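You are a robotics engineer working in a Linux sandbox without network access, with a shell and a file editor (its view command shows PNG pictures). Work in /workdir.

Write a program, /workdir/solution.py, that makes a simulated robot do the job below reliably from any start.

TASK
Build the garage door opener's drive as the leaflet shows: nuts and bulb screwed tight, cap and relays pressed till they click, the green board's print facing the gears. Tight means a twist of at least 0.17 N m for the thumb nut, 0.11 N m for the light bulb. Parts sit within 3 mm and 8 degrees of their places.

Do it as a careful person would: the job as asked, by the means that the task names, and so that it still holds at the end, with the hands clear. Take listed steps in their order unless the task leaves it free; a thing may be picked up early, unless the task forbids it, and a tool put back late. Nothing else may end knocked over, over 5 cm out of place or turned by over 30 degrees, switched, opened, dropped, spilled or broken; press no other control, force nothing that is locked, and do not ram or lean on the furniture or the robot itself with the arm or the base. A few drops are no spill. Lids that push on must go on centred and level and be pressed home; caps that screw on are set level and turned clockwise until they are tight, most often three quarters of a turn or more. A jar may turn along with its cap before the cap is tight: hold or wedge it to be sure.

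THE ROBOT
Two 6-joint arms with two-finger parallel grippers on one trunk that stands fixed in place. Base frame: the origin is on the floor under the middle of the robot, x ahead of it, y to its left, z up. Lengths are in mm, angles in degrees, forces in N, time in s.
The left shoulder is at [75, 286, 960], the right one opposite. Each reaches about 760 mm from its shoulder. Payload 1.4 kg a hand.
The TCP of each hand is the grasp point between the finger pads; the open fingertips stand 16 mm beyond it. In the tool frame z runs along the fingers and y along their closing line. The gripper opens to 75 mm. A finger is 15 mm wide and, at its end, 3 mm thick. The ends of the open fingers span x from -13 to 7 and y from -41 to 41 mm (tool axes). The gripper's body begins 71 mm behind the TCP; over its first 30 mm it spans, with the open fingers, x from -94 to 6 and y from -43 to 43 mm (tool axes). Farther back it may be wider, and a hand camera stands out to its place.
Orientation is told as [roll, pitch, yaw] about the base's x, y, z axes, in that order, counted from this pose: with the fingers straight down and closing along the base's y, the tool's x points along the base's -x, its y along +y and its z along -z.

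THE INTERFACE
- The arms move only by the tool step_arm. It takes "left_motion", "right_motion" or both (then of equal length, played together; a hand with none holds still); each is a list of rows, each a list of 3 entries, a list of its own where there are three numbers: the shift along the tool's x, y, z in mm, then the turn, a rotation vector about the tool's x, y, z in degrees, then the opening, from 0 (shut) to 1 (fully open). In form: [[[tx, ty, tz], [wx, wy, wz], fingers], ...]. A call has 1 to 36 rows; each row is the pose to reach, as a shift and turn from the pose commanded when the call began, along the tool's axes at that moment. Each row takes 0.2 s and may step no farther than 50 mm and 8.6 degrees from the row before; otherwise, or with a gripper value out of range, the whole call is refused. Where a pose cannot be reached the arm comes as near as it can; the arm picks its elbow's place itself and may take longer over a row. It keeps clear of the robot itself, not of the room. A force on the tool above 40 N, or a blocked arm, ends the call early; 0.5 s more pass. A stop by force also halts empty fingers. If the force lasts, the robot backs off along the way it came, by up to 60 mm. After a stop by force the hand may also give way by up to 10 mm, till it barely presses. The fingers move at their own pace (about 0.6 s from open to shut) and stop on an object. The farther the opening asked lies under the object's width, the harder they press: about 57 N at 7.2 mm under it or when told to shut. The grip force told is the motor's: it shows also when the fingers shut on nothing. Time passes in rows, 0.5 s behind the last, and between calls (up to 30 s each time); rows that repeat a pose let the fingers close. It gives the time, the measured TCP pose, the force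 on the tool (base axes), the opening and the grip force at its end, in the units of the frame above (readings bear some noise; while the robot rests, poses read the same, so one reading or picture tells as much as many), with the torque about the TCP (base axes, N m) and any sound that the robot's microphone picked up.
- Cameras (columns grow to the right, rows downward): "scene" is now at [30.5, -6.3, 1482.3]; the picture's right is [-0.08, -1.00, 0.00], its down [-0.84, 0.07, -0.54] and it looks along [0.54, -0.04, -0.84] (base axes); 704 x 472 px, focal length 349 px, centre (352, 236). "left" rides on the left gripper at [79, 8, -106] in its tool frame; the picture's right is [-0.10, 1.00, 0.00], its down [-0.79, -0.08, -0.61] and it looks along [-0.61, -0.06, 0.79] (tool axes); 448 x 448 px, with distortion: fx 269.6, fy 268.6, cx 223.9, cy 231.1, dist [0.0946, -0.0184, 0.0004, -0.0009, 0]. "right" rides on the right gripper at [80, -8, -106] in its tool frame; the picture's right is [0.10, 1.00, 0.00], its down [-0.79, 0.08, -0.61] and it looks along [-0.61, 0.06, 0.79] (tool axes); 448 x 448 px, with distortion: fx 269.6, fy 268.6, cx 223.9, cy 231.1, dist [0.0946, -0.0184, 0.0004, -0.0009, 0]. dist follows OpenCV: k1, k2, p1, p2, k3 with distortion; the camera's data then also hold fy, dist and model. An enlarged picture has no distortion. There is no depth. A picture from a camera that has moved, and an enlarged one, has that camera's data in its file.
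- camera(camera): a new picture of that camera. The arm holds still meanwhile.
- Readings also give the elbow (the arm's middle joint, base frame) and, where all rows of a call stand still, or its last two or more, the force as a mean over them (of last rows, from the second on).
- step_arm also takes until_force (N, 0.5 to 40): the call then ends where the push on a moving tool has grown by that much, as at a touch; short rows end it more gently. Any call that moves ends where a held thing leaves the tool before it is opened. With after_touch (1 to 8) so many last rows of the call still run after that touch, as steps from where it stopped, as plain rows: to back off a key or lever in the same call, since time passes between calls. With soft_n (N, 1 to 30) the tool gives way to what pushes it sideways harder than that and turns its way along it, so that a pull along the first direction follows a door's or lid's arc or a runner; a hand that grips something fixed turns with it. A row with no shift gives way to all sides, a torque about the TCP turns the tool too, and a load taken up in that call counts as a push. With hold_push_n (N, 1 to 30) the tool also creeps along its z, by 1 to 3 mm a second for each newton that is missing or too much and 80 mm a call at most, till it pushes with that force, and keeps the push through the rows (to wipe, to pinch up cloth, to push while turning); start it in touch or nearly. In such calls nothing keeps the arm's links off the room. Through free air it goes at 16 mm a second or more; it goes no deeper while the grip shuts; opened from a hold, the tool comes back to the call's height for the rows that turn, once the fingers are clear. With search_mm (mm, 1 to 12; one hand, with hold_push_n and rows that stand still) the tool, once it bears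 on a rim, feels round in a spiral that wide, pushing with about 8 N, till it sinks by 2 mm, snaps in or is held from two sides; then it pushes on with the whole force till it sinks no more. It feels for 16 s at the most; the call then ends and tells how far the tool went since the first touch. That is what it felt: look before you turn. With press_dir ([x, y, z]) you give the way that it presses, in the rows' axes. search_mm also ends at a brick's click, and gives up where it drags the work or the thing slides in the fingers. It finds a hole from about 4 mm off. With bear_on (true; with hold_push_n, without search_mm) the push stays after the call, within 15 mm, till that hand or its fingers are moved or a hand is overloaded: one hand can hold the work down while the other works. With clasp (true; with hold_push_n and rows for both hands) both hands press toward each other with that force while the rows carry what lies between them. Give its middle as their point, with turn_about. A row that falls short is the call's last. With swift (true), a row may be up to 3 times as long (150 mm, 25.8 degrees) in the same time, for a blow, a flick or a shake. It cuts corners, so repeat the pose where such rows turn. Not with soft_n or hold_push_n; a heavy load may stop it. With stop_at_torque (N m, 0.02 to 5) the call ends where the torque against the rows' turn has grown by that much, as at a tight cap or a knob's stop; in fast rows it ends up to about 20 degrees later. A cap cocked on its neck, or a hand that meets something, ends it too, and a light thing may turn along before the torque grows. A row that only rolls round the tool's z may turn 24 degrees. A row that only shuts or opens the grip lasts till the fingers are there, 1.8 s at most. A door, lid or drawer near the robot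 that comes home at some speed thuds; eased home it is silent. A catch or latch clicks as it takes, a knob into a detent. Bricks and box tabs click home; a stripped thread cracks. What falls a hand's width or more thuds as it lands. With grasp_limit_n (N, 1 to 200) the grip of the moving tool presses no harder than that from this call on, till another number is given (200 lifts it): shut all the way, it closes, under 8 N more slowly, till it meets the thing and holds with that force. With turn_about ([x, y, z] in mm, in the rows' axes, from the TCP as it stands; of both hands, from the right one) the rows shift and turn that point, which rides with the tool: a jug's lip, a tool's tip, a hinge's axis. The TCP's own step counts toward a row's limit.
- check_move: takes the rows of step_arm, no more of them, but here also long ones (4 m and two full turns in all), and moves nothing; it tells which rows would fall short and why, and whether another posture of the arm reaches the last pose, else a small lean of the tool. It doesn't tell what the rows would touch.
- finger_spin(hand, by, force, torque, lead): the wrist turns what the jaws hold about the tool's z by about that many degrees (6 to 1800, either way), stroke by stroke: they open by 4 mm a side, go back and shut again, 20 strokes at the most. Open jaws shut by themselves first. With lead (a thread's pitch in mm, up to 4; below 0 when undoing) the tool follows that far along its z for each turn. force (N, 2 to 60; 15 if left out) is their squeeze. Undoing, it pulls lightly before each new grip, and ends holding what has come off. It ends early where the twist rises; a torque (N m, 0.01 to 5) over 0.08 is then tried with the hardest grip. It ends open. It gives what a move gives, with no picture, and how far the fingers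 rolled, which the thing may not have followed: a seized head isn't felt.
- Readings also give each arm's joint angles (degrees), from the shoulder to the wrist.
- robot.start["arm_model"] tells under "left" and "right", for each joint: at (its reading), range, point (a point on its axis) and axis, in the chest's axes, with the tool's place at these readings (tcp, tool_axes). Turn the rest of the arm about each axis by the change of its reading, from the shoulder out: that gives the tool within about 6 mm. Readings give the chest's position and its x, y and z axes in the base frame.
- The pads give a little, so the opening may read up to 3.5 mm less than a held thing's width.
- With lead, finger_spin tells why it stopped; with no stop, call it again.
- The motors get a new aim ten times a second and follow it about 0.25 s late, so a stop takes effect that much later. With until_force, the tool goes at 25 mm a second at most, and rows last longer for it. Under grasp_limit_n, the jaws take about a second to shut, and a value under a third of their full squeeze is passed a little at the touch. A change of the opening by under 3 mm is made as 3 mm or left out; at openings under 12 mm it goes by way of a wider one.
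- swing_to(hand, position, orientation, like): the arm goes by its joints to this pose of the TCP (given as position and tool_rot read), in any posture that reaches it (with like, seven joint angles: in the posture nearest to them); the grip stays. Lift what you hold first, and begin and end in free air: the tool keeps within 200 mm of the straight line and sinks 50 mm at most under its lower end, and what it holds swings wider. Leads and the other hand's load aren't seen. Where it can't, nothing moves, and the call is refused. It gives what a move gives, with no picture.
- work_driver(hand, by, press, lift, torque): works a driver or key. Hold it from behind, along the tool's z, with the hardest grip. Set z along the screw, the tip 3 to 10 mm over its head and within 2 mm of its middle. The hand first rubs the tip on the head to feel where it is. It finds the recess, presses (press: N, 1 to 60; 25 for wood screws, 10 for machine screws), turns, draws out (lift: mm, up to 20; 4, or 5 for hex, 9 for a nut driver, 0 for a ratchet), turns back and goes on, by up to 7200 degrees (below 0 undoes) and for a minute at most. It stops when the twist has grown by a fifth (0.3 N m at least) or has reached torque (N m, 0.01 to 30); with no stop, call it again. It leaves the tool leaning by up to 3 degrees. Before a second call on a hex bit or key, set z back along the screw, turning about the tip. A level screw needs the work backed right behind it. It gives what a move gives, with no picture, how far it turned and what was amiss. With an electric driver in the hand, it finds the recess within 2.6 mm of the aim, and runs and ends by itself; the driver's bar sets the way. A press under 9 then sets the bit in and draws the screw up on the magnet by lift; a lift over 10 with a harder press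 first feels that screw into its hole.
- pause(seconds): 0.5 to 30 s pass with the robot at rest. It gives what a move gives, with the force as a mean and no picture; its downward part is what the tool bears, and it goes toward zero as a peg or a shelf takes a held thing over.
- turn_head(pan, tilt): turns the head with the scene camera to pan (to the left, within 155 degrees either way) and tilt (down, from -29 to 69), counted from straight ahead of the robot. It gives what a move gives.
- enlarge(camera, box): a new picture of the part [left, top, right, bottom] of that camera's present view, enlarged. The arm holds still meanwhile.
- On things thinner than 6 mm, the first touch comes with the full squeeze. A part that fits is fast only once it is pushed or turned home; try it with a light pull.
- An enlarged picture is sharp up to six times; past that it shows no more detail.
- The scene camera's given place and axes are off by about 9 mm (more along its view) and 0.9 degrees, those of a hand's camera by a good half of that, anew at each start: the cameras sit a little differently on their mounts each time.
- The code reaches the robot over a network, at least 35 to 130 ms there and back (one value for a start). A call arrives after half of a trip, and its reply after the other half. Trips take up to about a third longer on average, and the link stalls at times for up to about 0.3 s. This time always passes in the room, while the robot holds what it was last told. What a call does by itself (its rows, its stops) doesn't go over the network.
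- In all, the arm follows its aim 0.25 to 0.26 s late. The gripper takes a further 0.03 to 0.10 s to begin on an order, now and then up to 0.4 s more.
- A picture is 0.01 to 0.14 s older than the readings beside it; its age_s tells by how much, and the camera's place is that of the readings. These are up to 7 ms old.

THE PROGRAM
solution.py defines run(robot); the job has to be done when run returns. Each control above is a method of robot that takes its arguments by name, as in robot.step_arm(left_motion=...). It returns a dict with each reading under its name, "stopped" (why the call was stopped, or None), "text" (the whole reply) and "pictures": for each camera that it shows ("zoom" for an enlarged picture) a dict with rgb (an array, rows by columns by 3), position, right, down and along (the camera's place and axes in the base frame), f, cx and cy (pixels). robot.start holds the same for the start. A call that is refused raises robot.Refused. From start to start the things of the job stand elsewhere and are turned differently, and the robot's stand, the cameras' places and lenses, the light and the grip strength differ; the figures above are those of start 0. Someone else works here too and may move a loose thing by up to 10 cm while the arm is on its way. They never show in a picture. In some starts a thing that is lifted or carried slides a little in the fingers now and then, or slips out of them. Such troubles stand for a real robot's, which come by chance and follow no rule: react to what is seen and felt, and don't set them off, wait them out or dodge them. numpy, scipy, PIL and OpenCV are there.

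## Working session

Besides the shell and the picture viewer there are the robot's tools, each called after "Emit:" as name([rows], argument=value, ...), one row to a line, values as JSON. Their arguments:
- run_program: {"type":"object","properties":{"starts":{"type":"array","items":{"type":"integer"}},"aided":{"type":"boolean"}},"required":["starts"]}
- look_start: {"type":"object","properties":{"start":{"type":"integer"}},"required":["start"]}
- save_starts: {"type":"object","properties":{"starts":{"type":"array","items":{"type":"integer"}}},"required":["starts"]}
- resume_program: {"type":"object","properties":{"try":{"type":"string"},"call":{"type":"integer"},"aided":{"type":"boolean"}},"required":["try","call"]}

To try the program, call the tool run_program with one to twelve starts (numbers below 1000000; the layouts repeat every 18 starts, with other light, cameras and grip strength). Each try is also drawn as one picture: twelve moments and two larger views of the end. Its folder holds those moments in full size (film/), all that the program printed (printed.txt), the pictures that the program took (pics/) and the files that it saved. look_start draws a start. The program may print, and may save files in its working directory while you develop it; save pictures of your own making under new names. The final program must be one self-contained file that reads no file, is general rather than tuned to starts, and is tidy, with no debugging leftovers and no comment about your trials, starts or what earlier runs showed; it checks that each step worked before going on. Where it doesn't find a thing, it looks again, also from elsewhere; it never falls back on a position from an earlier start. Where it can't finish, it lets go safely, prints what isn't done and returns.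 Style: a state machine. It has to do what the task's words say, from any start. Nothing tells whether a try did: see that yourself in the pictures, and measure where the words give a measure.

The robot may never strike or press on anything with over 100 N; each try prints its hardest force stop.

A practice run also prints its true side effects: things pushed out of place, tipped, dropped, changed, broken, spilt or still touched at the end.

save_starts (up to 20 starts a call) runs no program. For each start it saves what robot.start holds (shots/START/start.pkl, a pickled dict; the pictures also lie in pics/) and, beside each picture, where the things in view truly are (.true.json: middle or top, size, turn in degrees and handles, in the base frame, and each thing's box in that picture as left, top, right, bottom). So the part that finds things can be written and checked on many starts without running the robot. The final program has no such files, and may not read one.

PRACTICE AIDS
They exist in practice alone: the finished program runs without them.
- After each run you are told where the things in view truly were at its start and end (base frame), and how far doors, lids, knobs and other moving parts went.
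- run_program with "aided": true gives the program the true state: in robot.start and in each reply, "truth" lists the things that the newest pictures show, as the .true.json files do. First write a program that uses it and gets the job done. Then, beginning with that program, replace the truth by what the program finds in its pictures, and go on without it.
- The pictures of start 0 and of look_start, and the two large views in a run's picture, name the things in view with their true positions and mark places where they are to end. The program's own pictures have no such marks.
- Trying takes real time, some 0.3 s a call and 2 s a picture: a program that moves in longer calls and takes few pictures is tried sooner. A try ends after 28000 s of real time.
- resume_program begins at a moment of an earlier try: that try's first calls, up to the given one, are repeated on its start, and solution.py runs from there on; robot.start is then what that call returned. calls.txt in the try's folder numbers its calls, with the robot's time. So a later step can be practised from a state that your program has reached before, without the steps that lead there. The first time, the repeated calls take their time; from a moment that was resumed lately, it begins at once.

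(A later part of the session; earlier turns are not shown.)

```bash
cd /workdir; sed -n 295,365p src/j_job.py; cat src/e_arm.py
```

```text
        if match.score < 0.5:
            swung = [([turned(X, axis * a, point) for a in range(-60, 61, 10)], 8, -0.04)]
            match = max(match, hand.sight(kind, view, X, others, 6, 6, swung), key=lambda m: m.evidence)
        if match.score < SEEN - 0.05:
            raise Trouble('the part is not to be seen in the fingers')
        seen = self.way_round(view, match.X, X)
        hand.held.X = inv(hand.tool) @ seen
        if kind.round:
            self.spin = self.spin @ kind.spin(heading((inv(X) @ seen)[:3, 0]))
        ends = [0 * EZ, kind.height * EZ] if kind.round else kind.skin
        return norm(apply(seen, ends) - apply(X, ends)).max()

    def inspect(self):
        hand = self.hand
        self.check_hold(hand, thorough=True)
        ways = self.kind.ways(hand.held.X)
        costs, shorts = seating(self.world, hand, self.step, self.kind.spins @ inv(ways)[:, None], self.width)
        way, spin = best = np.unravel_index(np.argmin(costs), costs.shape)
        debug('seat cost', costs[best], shorts[best], 'held', hand.held.X[:3, 3], hand.held.X[:3, 2])
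        if costs[best] >= NEVER:
            self.plan.disappoint(hand, self.family)
        if costs[best] > 2 * HANDOVER_COST and self.handovers < self.HANDOVERS_PER_PICK:
            self.offer = self.plan.handover(hand, inv(hand.held.X), self.width)
            if self.offer.cost + HANDOVER_COST < min(costs[best], NEVER):
                return State.HANDOVER
        if costs[best] >= NEVER:
            return State.SET_DOWN
        hand.held.X, self.spin, self.short = ways[way], self.kind.spins[spin], shorts[best]
        return State.CARRY if self.insertions < 3 else State.SET_DOWN

    def handover(self):
        giver, taker, handover = self.hand, self.plan.other(self.hand), self.offer
        self.handovers += 1
        self.park(taker)
        self.plan.count_try(taker, handover.family)
        self.travel(giver, handover.giving)
        if self.check_hold(giver) > 4:
            return State.INSPECT
        X = giver.tool @ giver.held.X
        taker.set_gap(max(handover.width + 14, 55))
        self.travel(taker, X @ handover.G @ pose(at=-HOVER * EZ))
        taker.retreat = taker.tool
        for back, shift in ((HOVER, 6.0), (28, 3.0)):
            if back < HOVER:
                taker.set_gap(max(handover.width + 14, 40))
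                taker.glide(X @ handover.G @ pose(at=-back * EZ))
            fingers = [(finger_solids(giver.gap), X @ inv(giver.held.X))]
            match = taker.sight(self.kind, taker.look_at(self.kind, X, 6 + 3 * shift), X, fingers, shift, 1.5)
            if match.score < SEEN - 0.05:
                raise Trouble('the other hand does not see the part')
            X = match.X
        taker.set_gap(max(handover.width + 9, 16))
        self.close_on(taker, X, handover, -(X @ handover.G)[:3, 2])
        giver.held, giver.retreat, taker.retreat, self.hand = None, giver.tool @ pose(at=-50 * EZ), None, taker
        giver.set_gap(max(giver.gap + 10, 16))
        giver.back_off()
        self.park(giver)
        return State.INSPECT

    def put_down(self, hand):
        T = resting_place(self.world, hand)
        self.travel(hand, shifted(T, HOVER * EZ))
        hand.retreat = hand.tool
        hand.follow(hand.line(shifted(T, -3 * EZ)), 8, within=4)
        self.world.loose.append(Thing(self.kind.shape, T @ hand.held.X, self.kind))
        self.let_go(hand)

    def set_down(self):
        self.put_down(self.hand)
        raise Trouble('the part has been put down to be taken anew')

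# ---------------------------------------------------------------------------------------------
# Arms: geometry, what the pictures teach about the hand's true place, and soft, sticky joints
# ---------------------------------------------------------------------------------------------
JOINTS = [0, 1, 3, 4, 5, 6]                                   # of the seven readings
STRAIGHT = np.array([0, 0, 0, 0, 90, 0])
LEAST_BEND = 17.0                                             # with a straighter elbow, friction reads as a great force
TRUNK = 205.0                                                 # how near the wrist may come to the robot's middle
STIFFNESS = np.array([80.0, 80, 80, 18, 14, 8]) * DEG         # N m for each degree
FRICTION = np.array([0.25, 0.72, 0.25, 0.25, 0.2, 0.25])      # degrees by which a moving joint trails


class Linkage:
    """Where an arm's joint readings put its tool, and the other way round. Works on arrays."""

    def __init__(self, start, side):
        model = start['arm_model'][side]
        chest = pose(np.array(start['chest axes']).T, start['chest position'])
        self.mirror = np.where([1, 0, 0, 0, 1, 1], -np.sign(model['axis'][0][2]), 1)
        point, q = apply(chest, model['point']), self.angles(model['at'])
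        self.limits = np.sort([self.angles(ends) for ends in np.transpose(model['range'])], 0)
        self.base = np.r_[point[0, :2], point[1, 2]]
        self.shoulder = norm(point[1] - self.base)
        self.upper, self.fore = norm(point[3] - point[1]), norm(point[4] - point[3])
        self.kink = q[1] + q[2] - angle(point[4] - point[3], EZ)
        self.wrist = (point[5] - point[4]) @ turns(2, -q[0]) @ turns(1, q[1:4].sum()) @ EZ
        self.tcp = apply(inv(self.hub(q)), apply(chest, model['tcp']))

    def angles(self, readings):
        """The six joint angles, counted the same way round on both arms."""
        return (np.array(readings)[JOINTS] - STRAIGHT) * self.mirror + STRAIGHT

    def joint_places(self, q):
        """The shoulder, the elbow and the two wrist joints."""
        pitch = np.cumsum(q[..., 1:4], -1) - (0, self.kink, 0)
        links = np.array([self.upper, self.fore, self.wrist])
        zero = np.zeros_like(q[..., :1])
        out = self.shoulder + np.cumsum(np.concatenate([zero, links * np.sin(pitch * DEG)], -1), -1)
        up = np.cumsum(np.concatenate([zero, links * np.cos(pitch * DEG)], -1), -1)
        return self.base + np.stack([out * np.cos(q[..., :1] * DEG), -out * np.sin(q[..., :1] * DEG), up], -1)

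    def hub(self, q):
        R = turns(2, -q[..., 0]) @ turns(1, q[..., 1:4].sum(-1) - 180) @ turns(0, q[..., 4] - 90)
        return pose(R @ turns(2, q[..., 5]) @ FINGERS_DOWN, self.joint_places(q)[..., 3, :])

    def forward(self, q):
        return self.hub(q) @ pose(at=self.tcp)

    def inverse(self, T):
        """The joint angles for tool poses. The elbow stays a little bent; far out of reach it is not a number."""
        hub = (T @ pose(at=-self.tcp))[..., :3, 3] - self.base
        bearing = heading(hub)
        M = turns(2, -bearing) @ T[..., :3, :3] @ FINGERS_DOWN
        pitch = 180 + np.arctan2(M[..., 0, 2], M[..., 2, 2]) / DEG
        out = norm(hub[..., :2]) - self.shoulder - self.wrist * np.sin(pitch * DEG)
        up = hub[..., 2] - self.wrist * np.cos(pitch * DEG)
        cosine = (out ** 2 + up ** 2 - self.upper ** 2 - self.fore ** 2) / (2 * self.upper * self.fore)
        bend = np.arccos(np.where(abs(cosine) < 1.1, np.clip(cosine, -1, np.cos(LEAST_BEND * DEG)), np.nan))
        lift = np.arctan2(out, up) - np.arctan2(self.fore * np.sin(bend), self.upper + self.fore * np.cos(bend))
        lift, elbow = lift / DEG, bend / DEG + self.kink
        return np.stack([-bearing, lift, elbow, pitch - lift - elbow, 90 - np.arcsin(M[..., 1, 2].clip(-1, 1)) / DEG,
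                         np.arctan2(M[..., 1, 0], M[..., 1, 1]) / DEG], -1)

    def slack(self, q):
        """About how many degrees a posture is from a joint's end, a straight or folded elbow, a folded wrist, or the
        robot's trunk."""
        low, high = self.limits + [(0, 0, self.kink + LEAST_BEND + 2, 0, 10, 0), (0, 0, -24, 0, -10, 0)]
        trunk = (norm(self.joint_places(q)[..., 2:, :2]).min(-1) - TRUNK) / 3
        return np.nan_to_num(np.minimum(np.minimum(q - low, high - q).min(-1), trunk), nan=-99)

    def jacobian(self, q):
        """The tool's nudge for a degree of each joint, in columns."""
        return difference(self.forward(q + 0.01 * np.eye(6)), self.forward(q)).T / 0.01


class Calibration:
    """Where the fingers truly are: joint offsets, a nudge of the base and one of the tool, fitted to sightings,
    and what is left over near the newest one."""
    DOUBT = np.r_[1.5, 1.5, 1.5, 3, 3, 3, 25, 20, 25, 1.5, 1.5, 4, 4, 4, 1, 1, 1]
    NOISE = spread(1.2, 0.3)
    PIVOT = np.array([500.0, 0, 800])

    def __init__(self, linkage):
        self.linkage = linkage
        self.errors = np.zeros(len(self.DOUBT))
        self.sightings = []
        self.near, self.rest = np.zeros(6), np.zeros(6)

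    def nudges(self, errors):
        return turned(pose(at=errors[6:9]), np.r_[errors[9:11], 0], self.PIVOT), pose(rot(errors[14:]), errors[11:14])

    def modelled(self, q, errors):
        base, tool = self.nudges(errors)
        return base @ self.linkage.forward(q + errors[:6]) @ tool

    def leftover(self, q):
        return self.rest * np.exp(-0.5 * (norm(q - self.near)[..., None] / 30) ** 2)

    def tool(self, q):
        return self.modelled(q + self.leftover(q), self.errors)

    def modelled_joints(self, T):
        base, tool = self.nudges(self.errors)
        return self.linkage.inverse(inv(base) @ T @ inv(tool)) - self.errors[:6]

    def joints(self, T):
        q = self.modelled_joints(T)
        return q - self.leftover(q)

    def learn(self, q, T, information):
        """Takes in that the tool was seen at T while the joints read q."""
        weight = information - information @ np.linalg.solve(information + self.NOISE, information)
        self.sightings = [s for s in self.sightings if norm(s[0] - q) > 8][-60:] + [(q, T, weight)]
        Q, seen, W = map(np.array, zip(*self.sightings))
        for _ in range(3):
            here = self.modelled(Q, self.errors)
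            miss = difference(seen, here)
            trials = self.errors + 0.01 * np.eye(len(self.errors))
            J = np.stack([difference(self.modelled(Q, trial), here) for trial in trials], -1) / 0.01
            trust = 1 / (1 + np.einsum('ni,nij,nj->n', miss, W, miss) / 30)
            JW = np.swapaxes(J, 1, 2) @ W * (trust / trust.max())[:, None, None]
            self.errors += np.linalg.solve((JW @ J).sum(0) + np.diag(self.DOUBT ** -2),
                                           (JW @ miss[..., None]).sum(0)[:, 0] - self.errors / self.DOUBT ** 2)
        here = self.modelled(q, self.errors)
        local = np.linalg.solve(information + self.NOISE, information @ difference(T, here))
        self.near, self.rest = q, np.nan_to_num(self.modelled_joints(nudged(here, local)) - q)
```

```bash
cd /workdir; cat src/f_world.py
```

```text
# ---------------------------------------------------------------------------------------------
# The bench as the scene camera shows it
# ---------------------------------------------------------------------------------------------
GREYS = ('light', 'dark')
ALONG_BENCH = spread((15, 15, 0.02), (0.005, 0.005, 3))
AROUND = np.array([level(bearing) for bearing in range(0, 360, 45)])


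class Trouble(Exception):
    """A step did not work out as it should."""


class Thing:
    def __init__(self, shape, X, kind=None):
        self.shape, self.X, self.kind = shape, X, kind
        skin = np.concatenate(list(shape.hulls()))
        self.bounds = np.array([skin.min(0) - 3, skin.max(0) + 3])

    @property
    def middle(self):
        return apply(self.X, self.bounds.mean(0))

    def distance(self, points, beyond):
        """The points' distances, worked out exactly only where they may be under beyond."""
        local = apply(inv(self.X), points)
        found = np.maximum(self.bounds[0] - local, local - self.bounds[1]).max(1)
        near = np.flatnonzero(found < beyond)
        for batch in np.array_split(near, len(near) // 4000 + 1):
            found[batch] = self.shape.distance(local[batch])
        return found


def levelled(X, z):
    """A pose set upright on the level z."""
    return pose(turns(2, heading(X[:3, 0])), (X[0, 3], X[1, 3], z))


def zoom_box(uv, size):
    """The box of a picture's shape and within it that holds these pixels."""
    width = np.clip((np.ptp(uv, axis=0) / size).max(), 1 / 6, 1) * size
    low = np.clip((uv.min(0) + uv.max(0) - width) / 2, 0, size - width)
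    return [int(round(value)) for value in np.r_[low, low + width]]


class World:
    HEAD_POSES = [(0, 57), (8, 52), (-8, 62)]
    BENCH = ((330, -480), (700, 480))
    ZONES = dict(left=((290, -20), (740, 620)), right=((290, -620), (770, 30)))

    def __init__(self, robot):
        self.robot = robot
        self.table = 740.0
        self.chassis = self.leaflet = self.camera = self.wood = None
        self.correction = np.eye(4)
        self.trays, self.holders, self.placed, self.clutter, self.loose = {}, {}, {}, [], []
        self.views, self.changes, self.mistakes = [], [], []

    def fixtures(self):
        things = [self.chassis, self.leaflet, *self.trays.values(), *self.holders.values(), *self.clutter,
                  *self.placed.values()]
        return [thing for thing in things if thing]

    def things(self, skip=None):
        return [thing for thing in self.fixtures() + self.loose if thing is not skip]

    def seat(self, step):
        return self.chassis.X @ step.seat

    def in_the_way(self, view, point, skip=None):
        """The things that may hide what is around a point, as shapes with poses."""
        line = point - np.outer(np.arange(0, 200, 20), unit(point - view.T[:3, 3]))
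        return [(thing.shape, thing.X) for thing in self.things(skip)
                if thing not in [*self.trays.values(), *self.clutter] and thing.distance(line, 0).min() < 60]

    def clearance(self, poses, spheres, skip=None, enough=20):
        """For each pose, how far the spheres that ride on it stay from everything."""
        points = apply(poses, spheres[:, :3]).reshape(-1, 3)
        radii = np.tile(spheres[:, 3], len(poses))
        found = points[:, 2] - self.table
        for thing in self.things(skip):
            found = np.minimum(found, thing.distance(points, radii + enough))
        return (found - radii).reshape(len(poses), len(spheres)).min(1)

    # The scene camera

    def turn_head(self, pan, tilt):
        self.robot.turn_head(pan=pan, tilt=tilt)
        self.camera = View(self.robot.camera(camera='scene')['pictures']['scene'])
        self.correction = np.eye(4)

    def look(self, points):
        """An enlarged picture that holds these points."""
        uv = self.camera.project(apply(inv(self.correction), points))
        box = zoom_box(uv, np.array(self.camera.free.shape[::-1]))
        view = View(self.robot.enlarge(camera='scene', box=box)['pictures']['zoom'], wood=self.wood)
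        view.T = self.correction @ view.T
        return view

    def look_at(self, point, radius):
        return self.look(point + radius * np.r_[np.eye(3), -np.eye(3)])

    def look_over(self, low, high):
        return self.look(np.array(list(itertools.product(*zip(low, high), (self.table, self.table + 90)))))

    # The fixtures

    def find_chassis(self, overview):
        grey = overview.colours()
        ground = overview.on_level(overview.pixels(), self.table + 20)
        grey = (grey['light'] | grey['dark']) & (abs(ground[..., 0] - 490) < 170) & (abs(ground[..., 1]) < 380)
        for _, uv in peaks(grey, 200 * overview.scale(np.array([500, 0, self.table])), 3):
            at = overview.on_level(uv, self.table + 20) - 20 * EZ
            view = self.look_at(at + 20 * EZ, 165)
            poses = [pose(R, at) for R in turns(2, np.arange(0, 360, 8))]
            match = search(CHASSIS, poses, view, spread(25, (2, 2, 6)), 60 * view.scale(at))[0]
            if match.score > 0.4:
                return self.refit_chassis(match.X, self.look_at_chassis(match.X), spread(15, 3))
        return None

    def look_at_chassis(self, X):
        return self.look(apply(X, list(itertools.product((-135, 135), (-95, 95), (0, 80)))))

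    def refit_chassis(self, X, view, stiffness=ALONG_BENCH, others=()):
        others = [*others, *((thing.shape, thing.X) for thing in self.placed.values())]
        match = search(CHASSIS, [X], view, stiffness, 12, others)[0]
        match = fit(CHASSIS, match.X, [view], match.X, stiffness, (5, 3, 3), others)
        debug('chassis', match.score, match.count, difference(match.X, X))
        return match.X if match.score > 0.5 else None

    def follow_chassis(self):
        """Makes sure of where the chassis stands, and moves what is built into it along."""
        X = self.refit_chassis(self.chassis.X, self.look_at_chassis(self.chassis.X))
        if X is None:
            X = self.find_chassis(self.look_over(*self.BENCH))
            X = X if X is None else self.refit_chassis(levelled(X, self.table), self.look_at_chassis(X))
        if X is None:
            raise Trouble('the chassis is not to be seen')
        move = levelled(X, self.table) @ inv(self.chassis.X)
        if self.moved(X) > 1.5:
            for thing in (self.chassis, *self.placed.values()):
                thing.X = move @ thing.X

    def moved(self, X):
        """How far the chassis, if it is seen at X, has moved."""
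        return norm(difference(levelled(X, self.table), self.chassis.X) * (1, 1, 1, 2, 2, 2))

    def level_on(self, X):
        """Sets the camera's pose right, given that the chassis, seen at X, stands level."""
        self.table = X[2, 3]
        self.chassis = Thing(CHASSIS, levelled(X, self.table))
        self.correction = self.chassis.X @ inv(X) @ self.correction

    def find_leaflet(self):
        view = self.look(np.array([(680, -380, self.table), (680, 380, self.table), (950, 0, self.table + 290)]))
        poses = [pose(turns(2, yaw) @ LEAFLET_LEAN, (700, y, self.table))
                 for yaw in (-94, -88, -82) for y in (-90, 0, 90)]
        stiffness = spread((40, 40, 3), (3, 3, 5))
        match = polished(LEAFLET, search(LEAFLET, poses, view, stiffness, 70)[0], view, stiffness, 10 * AROUND)
        self.leaflet = Thing(LEAFLET, match.X) if match.score > 0.4 else None

    def find_tray(self, side, view):
        whole = tray_shape(side)
        outward = EY if side == 'left' else -EY
        poses = [pose(turns(2, yaw), self.chassis.X[:3, 3] + ahead * EX + aside * outward)
                 for yaw in np.arange(-99, -80, 3) for ahead in (-45, 45) for aside in (260, 350)]
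        others, stiffness = [(CHASSIS, self.chassis.X)], spread((20, 20, 0.5), (0.05, 0.05, 3))
        match = search(whole, poses, view, stiffness, 55 * view.scale(poses[0][:3, 3]), others)[0]
        view = self.look(apply(match.X, list(itertools.product((-125, 125), (-135, 135), (0, 30)))))
        match = search(whole, [match.X], view, stiffness, 15, others)[0]
        match = polished(whole, match, view, stiffness, 6 * AROUND, others)
        match = fit(whole, match.X, [view], match.X, spread((5, 5, 2), (0.1, 0.1, 1)), (3, 3), others)
        if match.score > 0.3:
            X = levelled(match.X, match.X[2, 3])
            self.trays[side] = Thing(tray_shape(side, holders=False), X)
            self.holders[side] = Thing(tray_shape(side, slab=False), X)
        return match.score > 0.3

    def bulky(self, view, mask):
        """Those patches of a mask that are far larger than any part."""
        size = int(70 * view.scale_on_level(self.table))
        discs = [cv2.getStructuringElement(cv2.MORPH_ELLIPSE, (size + more, size + more)) for more in (0, size // 6)]
        closed = cv2.morphologyEx(np.uint8(mask), cv2.MORPH_CLOSE, np.ones((3, 3)))
        return cv2.dilate(cv2.erode(closed, discs[0]), discs[1]) > 0

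    def find_clutter(self):
        """Takes each bulky, coloured thing beside the trays for a heap to keep clear of."""
        view = self.look_over((300, -800), (700, 800))
        colours, ground = view.colours(), view.on_level(view.pixels(), self.table)
        mask = colours['red'] | colours['green'] | ((view.tones()[..., :2] - self.wood).sum(2) < -0.75)
        mask = cv2.morphologyEx(np.uint8(mask & ~self.covered(view)), cv2.MORPH_CLOSE, np.ones((5, 5)))
        mask &= (ground[..., 0] > 280) & (ground[..., 0] < 850)
        labels = cv2.connectedComponents(cv2.morphologyEx(mask, cv2.MORPH_OPEN, np.ones((7, 7))))[1]
        for label in set(labels[self.bulky(view, mask)]) - {0}:
            low, high = np.percentile(ground[labels == label][:, :2], (0.5, 99.5), 0)
            heap = Shape(20)
            for inset, height in (((0, 45), 70), ((45, 0), 70), (28, 160)):
                heap.box((*low + inset, 0), (*high - inset, height), 0)
            self.clutter.append(Thing(heap, pose(at=self.table * EZ)))

    def find_fixtures(self):
        overview = self.look_over(*self.BENCH)
        self.wood = overview.wood = np.median(overview.tones()[..., :2], (0, 1))
        X = self.find_chassis(overview)
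        if X is None:
            return False
        self.level_on(X)
        self.find_leaflet()
        self.trays, self.holders, self.clutter = {}, {}, []
        self.find_clutter()
        return all([self.find_tray(side, self.look_over(*zone)) for side, zone in self.ZONES.items()])

    # The loose parts

    def rested(self, kind, X, eye):
        """The pose slid along the line of sight until the part rests on something."""
        ray = unit(apply(X, kind.middle) - eye)
        slides = np.outer(np.arange(-60, 90, 0.75), ray)
        points = (apply(X, kind.skin) + slides[:, None]).reshape(-1, 3)
        gap = points[:, 2] - self.table
        for thing in (self.chassis, *self.trays.values()):
            gap = np.minimum(gap, thing.distance(points, 1))
        return shifted(X, slides[np.argmax(gap.reshape(len(slides), -1).min(1) < 0)])

    def review(self, afresh):
        """Looks the bench over, notes what has changed, and forgets the parts that lay there."""
        before, self.views = self.views, [self.look_over(*zone) for zone in self.ZONES.values()]
        changes = []
        for side, old, new in zip(self.ZONES, before, self.views):
            change = new.tones() - old.tones()
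            change = cv2.medianBlur(np.uint8(norm(change - np.median(change, (0, 1))) > 0.13), 3)
            changes.append((new, change))
            for thing in list(self.loose):
                inside = new.silhouette(thing.shape, thing.X) > 0
                if inside.any() and change[inside].mean() > 0.3:
                    debug('gone', thing.kind.name, change[inside].mean())
                    self.loose.remove(thing)
            tray, still = self.trays[side], spread((20, 20, 0.01), (0.01, 0.01, 5))
            then, now = (fit(tray.shape, tray.X, [view], tray.X, still) for view in (old, new))
            if now.score < 0.7 * then.score or norm(difference(now.X, then.X)) > 1.5:
                debug('tray moved', side, now.score, then.score, difference(now.X, then.X))
                self.find_tray(side, new)
        self.changes = changes if afresh else self.changes + changes

    def forget(self, part):
        """Drops a part that was not as it seemed, and trusts such a sighting less from now on."""
        self.mistakes.append((part.kind, part.middle))
        self.loose.remove(part)

    def changed(self, view):
        """Where a picture shows places that have looked different of late."""
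        ground = view.on_level(view.pixels(), self.table + 20)
        return sum((old.sample(change, ground) for old, change in self.changes), 0 * view.free) > 0

    def covered(self, view, kind=None):
        """Where a picture shows the leaflet, clutter or a known part; for grey kinds, the unchanged chassis too."""
        things = set(self.things()) - {self.chassis, *self.trays.values(), *self.holders.values()}
        known = sum((view.silhouette(thing.shape, thing.X, 2) for thing in things), 0 * view.free) > 0
        if kind and kind.colour not in GREYS:
            return known
        return known | (view.silhouette(CHASSIS, self.chassis.X, 2) > 0) & ~self.changed(view)

    def bare_wood(self, view):
        """The hue of the bare bench in a picture."""
        ground = view.on_level(view.pixels(), self.table)
        bare = (abs(ground[..., 0] - 520) < 260) & (abs(ground[..., 1]) < 650) & (view.free > 0)
        bare &= sum(view.silhouette(thing.shape, thing.X, 6) for thing in self.things()) == 0
        return np.median(view.tones()[bare, :2], 0) if bare.sum() > 500 else self.wood

    @staticmethod
    def judge(kind, match, view, colour, covered):
        """How well a fit agrees with the picture's edges and colours."""
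        inside = view.silhouette(kind.shape, match.X)
        rim = cv2.dilate(inside, np.ones((9, 9), np.uint8)) > cv2.dilate(inside, np.ones((3, 3), np.uint8))
        inside, colour = inside > 0, colour if kind.colour not in GREYS else colour & ~covered
        if not (inside.any() and rim.any()):
            return 0.0
        return match.score + 0.5 * (min(colour[inside].mean(), 0.8) - colour[rim].mean()) - 0.2 * covered[inside].mean()

    def identify(self, kind, view, middle):
        """The best pose for a part of this kind that shows near a point, and its merit."""
        others, eye, covered = self.in_the_way(view, middle), view.T[:3, 3], self.covered(view, kind)
        colour = view.colours()[kind.colour]
        reach = (8 + 0.4 * max(kind.height, kind.width)) * view.scale(middle)
        found = []
        for orientations, tilt, bonus in ((kind.rests, 0.1, 0.07), (kind.leans, 8, 0)):
            poses = [self.rested(kind, kind.at(R, middle), eye) for R in orientations]
            for match in kind.sightings(poses, view, spread(6, (tilt, tilt, 10)), reach, others):
                found.append((self.judge(kind, match, view, colour, covered) + bonus, match.X))
        merit, X = max(found, key=lambda entry: entry[0])
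        X = self.rested(kind, max(kind.ways(X), key=lambda way: way[2, 2]), eye)
        for seat in [self.seat(step) for step in STEPS if step.kind is kind and step not in self.placed]:
            seen, seated = view.project(apply(np.array([X, seat]), [kind.middle])[:, 0])
            if norm(seen - seated) < 8 * view.scale(middle):
                X = kind.at(X[:3, :3], apply(seat, kind.middle))
        mistaken = sum(other is kind and norm(at - apply(X, kind.middle)) < 15 for other, at in self.mistakes)
        return merit - 0.2 * mistaken, X

    def unexplained(self, view):
        """Masks of the colours and of the changes on the bench, without whatever is far larger than a part."""
        masks = dict(view.colours(), changed=self.changed(view))
        ground = view.on_level(view.pixels(), self.table + 20)[..., :2]
        zones = [np.all((ground > low) & (ground < np.add(high, (60, 0))), 2) for low, high in self.ZONES.values()]
        bulky = self.bulky(view, (masks['light'] | masks['dark'] | masks['blue']) & ~masks['changed'])
        inside = np.any(zones, 0) & ~bulky & (view.free > 0)
        return {name: mask & inside for name, mask in masks.items()}

    def seeds(self, kind, views, masks):
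        """Points where a part of this kind may be: by a change, by its colour, and tall ones by their edges."""
        by_change, by_colour, by_edges = [], [], []
        for view, mask in zip(views, masks):
            covered, scale = self.covered(view, kind), view.scale_on_level(self.table + 40)
            size = np.sqrt(kind.width * max(kind.height, kind.width / 3)) * scale
            height = self.table + TRAY_TOP + min(kind.height, kind.width) / 2
            for seeds, patch in ((by_change, mask['changed']), (by_colour, mask[kind.colour])):
                seeds += [(density, view.on_level(uv, height)) for density, uv in peaks(patch & ~covered, size, 6)]
            if kind.height > 60:
                grid = np.array(list(itertools.product(range(335, 770, 90), range(-585, 620, 90), [self.table])))
                poses = pose(at=grid[view.shows(view.project(grid))])
                for score, X in roughly(kind.shape, poses, view, 50 * scale):
                    if covered[view.silhouette(kind.shape, X) > 0].mean() < 0.7:
                        by_edges.append((score, apply(X, kind.middle)))
        by_change, by_colour, by_edges = ([point for _, point in sorted(seeds, key=lambda seed: -seed[0])]
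                                          for seeds in (by_change, by_colour, by_edges))
        return by_colour[:2] + by_change[:3] + by_edges[:2] + by_colour[2:6] + by_edges[2:4]

    def find_parts(self, wanted, views, look_at, least=0.6):
        """Looks for so many parts of each kind in these pictures, and more closely by the given means."""
        masks, close = [self.unexplained(view) for view in views], []
        for kind in KINDS:
            for _ in range(wanted[kind]):
                found = []
                for point in self.seeds(kind, views, masks):
                    view = next((v for v in close if v.shows(v.project(point[None]), 65 * v.scale(point))[0]), None)
                    if view is None:
                        view = look_at(point, 60)
                        close.append(view)
                    found.append(self.identify(kind, view, point))
                    if found[-1][0] > 0.9:
                        break
                merit, X = max(found, key=lambda entry: entry[0], default=(0, None))
                debug_found(kind, found)
                if merit > least:
                    self.loose.append(Thing(kind.shape, X, kind))
```

```bash
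cd /workdir; cat src/g_hand.py
```

```text
# ---------------------------------------------------------------------------------------------
# A hand: it moves by joint aims that make up for friction, and pushes by aiming past its place
# ---------------------------------------------------------------------------------------------
def chassis_from_near(view, X, doubt, others):
    """Fits the chassis in the picture of a hand whose place is in doubt by about so many millimetres."""
    eye, stiffness = view.T[:3, 3], spread(doubt, doubt / 4)
    ray = unit(X[:3, 3] - eye)
    tries = itertools.product(range(-3, 4), range(-2, 3)) if doubt > 10 else [(0, 0)]
    poses = [turned(shifted(X, 0.75 * doubt * farther * ray), doubt / 7 * roll * ray, eye) for farther, roll in tries]
    match = search(CHASSIS, poses, view, stiffness, 3.5 * doubt, others, best=5, turning=True)[0]
    return fit(CHASSIS, match.X, [view], match.X, stiffness, (5, 3, 3), others)


class Hand:
    ROW_SHIFT, ROW_TURN, ROWS = 46.0, 8.0, 36

    def __init__(self, robot, side):
        self.robot, self.side = robot, side
        self.linkage = Linkage(robot.start, side)
        self.calibration = Calibration(self.linkage)
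        self.opening, self.squeeze = 1.0, 200
        self.sag = np.zeros(6)
        self.sounds, self.held, self.retreat = '', None, None
        self.note(robot.start)
        self.aim = None
        self.lens = robot.start['pictures'][side]
        self.mount = inv(self.read_pose) @ View(self.lens).T
        outward = 1 if side == 'left' else -1
        self.home = pose(aim(40 * outward, 0), (190, 510 * outward, 960))

    def note(self, reply):
        self.reply = reply
        self.read_pose = pose(from_rpy(reply[self.side + '_tool_rot']), reply[self.side + '_position'])
        q = self.linkage.angles(reply[self.side + '_joint angles'])
        miss = difference(self.read_pose, self.linkage.forward(q))
        self.q = q + np.clip(np.linalg.lstsq(self.linkage.jacobian(q), miss, rcond=1e-4)[0], -0.5, 0.5)
        self.gap = reply[self.side + '_finger_gap']
        self.sounds += ' '.join(line for line in reply['text'].splitlines() if 'sound' in line or 'heard' in line)

    @property
    def tool(self):
        return self.calibration.tool(self.q)

    def joints(self, T):
        return self.calibration.joints(T)

    # Moving

    def swing(self, T):
        """Goes by the robot's own means to a pose as the joints read it, which makes the aim known."""
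        self.note(self.robot.swing_to(hand=self.side, position=T[:3, 3].tolist(),
                                      orientation=[float(a) for a in to_rpy(T[:3, :3])]))
        self.aim = self.linkage.inverse(T)

    def play(self, aims, **options):
        """Sends joint aims as rows, with more rows between them where a step would be too long."""
        if self.aim is None:
            self.swing(self.read_pose)
        aims = np.r_[[self.aim], aims]
        poses = self.linkage.forward(aims)
        steps = difference(poses[1:], poses[:-1])
        parts = np.ceil(np.maximum(norm(steps[:, :3]) / self.ROW_SHIFT, norm(steps[:, 3:]) / self.ROW_TURN) + 1e-6)
        aims = np.concatenate([np.linspace(a, b, int(n) + 1)[1:] for a, b, n in zip(aims, aims[1:], parts)])
        for batch in np.array_split(aims, (len(aims) - 1) // self.ROWS + 1):
            relative = inv(self.linkage.forward(self.aim)) @ self.linkage.forward(batch)
            rows = [[T[:3, 3].tolist(), rotvec(T).tolist(), self.opening] for T in relative]
            self.note(self.robot.step_arm(**{self.side + '_motion': rows}, **options))
            self.aim = batch[-1]
            if self.reply['stopped']:
                self.aim = None
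                raise Trouble(f'the {self.side} arm was stopped: {self.reply["stopped"]}')

    def turn(self, aims, torque):
        """Turns what the fingers hold, and tells whether it resisted with that torque. It may slip in them."""
        try:
            self.play(aims, stop_at_torque=torque)
        except Trouble:
            if 'torque' not in self.reply['stopped'] and 'left the tool' not in self.reply['stopped']:
                raise
        return 'torque' in (self.reply['stopped'] or '')

    def trail(self, path):
        """The aims that drag the sticky joints along a path of joint angles."""
        lead = np.zeros(6) if self.aim is None else np.clip(self.aim - self.q - self.sag, -FRICTION, FRICTION)
        aims = []
        for q, step in zip(path, np.diff(np.r_[[self.q], path], axis=0)):
            lead = np.clip(lead + 4 * step, -FRICTION, FRICTION)
            aims.append(q + lead + self.sag)
        return np.array(aims)

    def paced(self, path, pace):
        """One posture for each row along a path, starting and ending gently; pace is mm a row at most."""
        path = np.r_[[self.q], path]
        poses = self.linkage.forward(path)
        steps = difference(poses[1:], poses[:-1])
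        lengths = [norm(steps[:, :3]), 5.5 * norm(steps[:, 3:]), 4 * abs(np.diff(path, axis=0)).max(1)]
        way = np.r_[0, np.cumsum(np.max(lengths, 0) + 1e-6)]
        speed = np.ones(int(way[-1] / pace) + 4)
        speed = np.minimum(speed, np.minimum(np.arange(len(speed)) + 1, np.arange(len(speed), 0, -1) * 0.7 - 0.4) / 3)
        done = np.cumsum(speed) / speed.sum() * way[-1]
        return np.stack([np.interp(done, way, column) for column in path.T], -1)

    def follow(self, path, pace=38, within=1.6):
        """Goes along a path of postures, and makes sure that it has arrived within so many degrees."""
        if not np.isfinite(path).all():
            raise Trouble(f'the {self.side} arm cannot reach that far')
        self.play(self.trail(self.paced(path, pace)))
        debug_follow(self, path[-1])
        if abs(self.q - path[-1]).max() > within:
            self.swing(self.read_pose)
            if abs(self.q - path[-1]).max() > within + 2:
                raise Trouble(f'the {self.side} arm has fallen short')

    def line(self, T, start=None):
        """The postures along the straight way to a pose."""
        start = self.tool if start is None else start
        return self.joints(np.array([nudged(start, t * difference(T, start)) for t in np.linspace(0, 1, 9)[1:]]))

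    def glide(self, T, pace=20):
        """Goes straight to a pose, and learns from where it comes to rest unless that tells of a touch."""
        path = self.line(T)
        self.follow(path, pace)
        if norm(difference(T, self.tool)[:3]) < 5:
            self.sag = np.clip(self.sag + 0.15 * (path[-1] - self.q), -0.35, 0.35)

    def settle(self, T, within=0.9):
        """Corrects the joints that have stuck short of a pose."""
        goal = self.joints(T)
        if norm(difference(T, self.tool)[:3]) > within and np.isfinite(goal).all():
            miss = goal - self.q
            pulling = np.sign(miss) == np.sign(self.aim - self.q - self.sag)
            aims = np.where(pulling, self.aim + miss, goal + self.sag + np.sign(miss) * FRICTION)
            self.play([np.where(abs(miss) > 0.1, aims, self.aim)])

    def relax(self):
        """Takes off any push."""
        if self.aim is None:
            self.swing(self.read_pose)
        elif abs(self.aim - self.q - self.sag).max() > 1:
            self.play(np.linspace(self.aim, self.q + self.sag, 4)[1:])

    def back_off(self):
        """Goes straight back to where it last was free, or as far that way as it reaches."""
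        if self.retreat is not None:
            self.relax()
            path, self.retreat = self.line(self.retreat), None
            path = path[np.isfinite(path).all(1)]
            if len(path):
                self.follow(path, 14, within=3)

    def pushing(self, q, point, force):
        """How far the aim must lie past the posture q to push down with a force at a point."""
        J = self.linkage.jacobian(q)
        torque = cross(point - self.calibration.tool(q)[:3, 3], -force * EZ) / 1000
        return (-force * J[2] / 1000 / DEG + J[3:].T @ torque) / STIFFNESS

    def bear_down(self, poses, point, force):
        """Goes through these poses at the height where the tool is, while it pushes down at a point."""
        path = self.joints(shifted(poses, (self.tool[2, 3] - poses[0, 2, 3]) * EZ))
        if not np.isfinite(path).all():
            path = np.tile(self.q, (len(poses), 1))
        lead = np.clip(4 * np.diff(np.r_[path[:1], path], axis=0), -FRICTION, FRICTION)
        aims = path + lead + self.sag + self.pushing(self.q, point, force)
        self.play([(self.aim + aims[0]) / 2, *aims])

    def hears_click(self, T, point, most):
        """Pushes down at a point from about this pose, ever harder up to a force, till something clicks or slips."""
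        for force in range(7, most + 1, 5):
            if 'snap' in self.sounds or 'click' in self.sounds or norm((self.tool - T)[:2, 3]) > 5:
                break
            self.bear_down(np.array([T] * 4), point, force)
            debug('press', force, (self.tool - T)[:3, 3], self.sounds, self.reply[self.side + '_contact_force'])
        return 'snap' in self.sounds or 'click' in self.sounds

    # The fingers

    def set_gap(self, gap, **options):
        self.opening = float(np.clip(gap / FULLY_OPEN, 0, 1))
        self.note(self.robot.step_arm(**{self.side + '_motion': [[[0, 0, 0], [0, 0, 0], self.opening]]}, **options))

    def grip(self, squeeze, width):
        """Shuts the fingers, and checks by their gap that they hold something of this width."""
        self.set_gap(0, **({} if squeeze == self.squeeze else dict(grasp_limit_n=squeeze)))
        self.squeeze = squeeze
        if self.gap > width + 1:
            self.note(self.robot.pause(seconds=1))
        if not max(width - 7, 0.3) < self.gap < width + 1.2:
            raise Trouble('the fingers did not close on the part')

    def spheres(self):
        return hand_spheres(self.gap)

    # The camera

    def look(self, point=None, radius=0.0):
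        """A picture of all the camera sees, or of so much around a point."""
        size = np.array(self.lens['rgb'].shape[1::-1])
        box = [0, 0, *map(int, size)]
        if point is not None:
            local = apply(inv(self.tool @ self.mount), point + radius * np.r_[np.eye(3), -np.eye(3)])
            uv = local[:, :2] / np.maximum(local[:, 2:], 20)
            square = np.minimum(np.sum(uv ** 2, 1, keepdims=True), 1.5)
            k1, k2 = self.lens['dist'][:2] if 'dist' in self.lens else (0, 0)
            distorted = uv * (1 + k1 * square + k2 * square ** 2)
            box = zoom_box(distorted * self.lens['f'] + (self.lens['cx'], self.lens['cy']), size)
        view = View(self.robot.enlarge(camera=self.side, box=box)['pictures']['zoom'], steady=False)
        view.T = self.tool @ self.mount
        return view

    def look_around(self, point=None, radius=0.0, wood=None):
        """A picture in which to look for parts as in the scene camera's, with the fingers masked."""
        view = self.look(point, radius)
        view.steady, view.wood, view.free = True, wood, 1 - view.silhouette(*self.in_the_way()[0], 3)
        return view

    def in_the_way(self):
        return [(finger_solids(self.gap), self.tool)]

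    def find_fingers(self):
        """Learns how the camera sits on the hand, from the open fingers' outline."""
        view = self.look()
        match = search(finger_outline(), [self.tool], view, spread(6, 0.5), 55, reaches=(20, 14, 10, 7, 5, 3))[0]
        debug(self.side, 'fingers', round(match.score, 2), difference(inv(match.X) @ view.T, self.mount))
        if match.score > 0.65:
            self.mount = inv(match.X) @ view.T
        return match.score > 0.65

    def look_at(self, kind, X, margin):
        return self.look(apply(X, kind.middle), np.hypot(kind.width, kind.height) / 2 + margin)

    def sight(self, kind, view, X, others, shift=3.0, turn=4.0, rivals=()):
        """Fits a part that is about at X, or else in a rival pose. Rivals come in groups: their poses, how
        far they may be tilted, and a bonus to their score."""
        middle, others = apply(X, kind.middle), others + self.in_the_way()
        matches = []
        for poses, tilt, bonus in [([X], turn, 0), *rivals]:
            stiffness = recentred(spread(shift, (tilt, tilt, max(tilt, turn))), X[:3, 3] - middle)
            match = kind.sightings(poses, view, stiffness, 2.5 * shift * view.scale(middle), others)[0]
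            matches.append((match.evidence + bonus * match.count ** 0.5, match))
        match = max(matches, key=lambda entry: entry[0])[1]
        debug_sight(self, kind, view, match, X)
        return match

    def take_bearings(self, world, doubt=4.0):
        """Learns from the chassis where the hand truly is. Tells whether enough of it was to be seen."""
        view, chassis = self.look(), world.chassis.X
        others = self.in_the_way() + [(thing.shape, thing.X) for thing in [*world.placed.values(), *world.loose]]
        others += [(self.held.shape, self.tool @ self.held.X)] if self.held else []
        for doubt, least in ((doubt, 0.55), (max(12.0, 1.5 * doubt), 0.6)):
            match = chassis_from_near(view, chassis, doubt, others)
            debug_bearings(self, view, match, difference(chassis @ inv(match.X) @ self.tool, self.tool))
            if match.count < (90 if self.calibration.sightings else 600):
                break
            if match.score > least:
                self.set_right(chassis @ inv(match.X), match)
                return True
        return False

    def set_right(self, move, match):
        """Takes in that the tool is truly where this move takes it, as far as that match can tell."""
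        information = recentred(match.information, self.tool[:3, 3] - match.X[:3, 3])
        self.calibration.learn(self.q, move @ self.tool, information)
```

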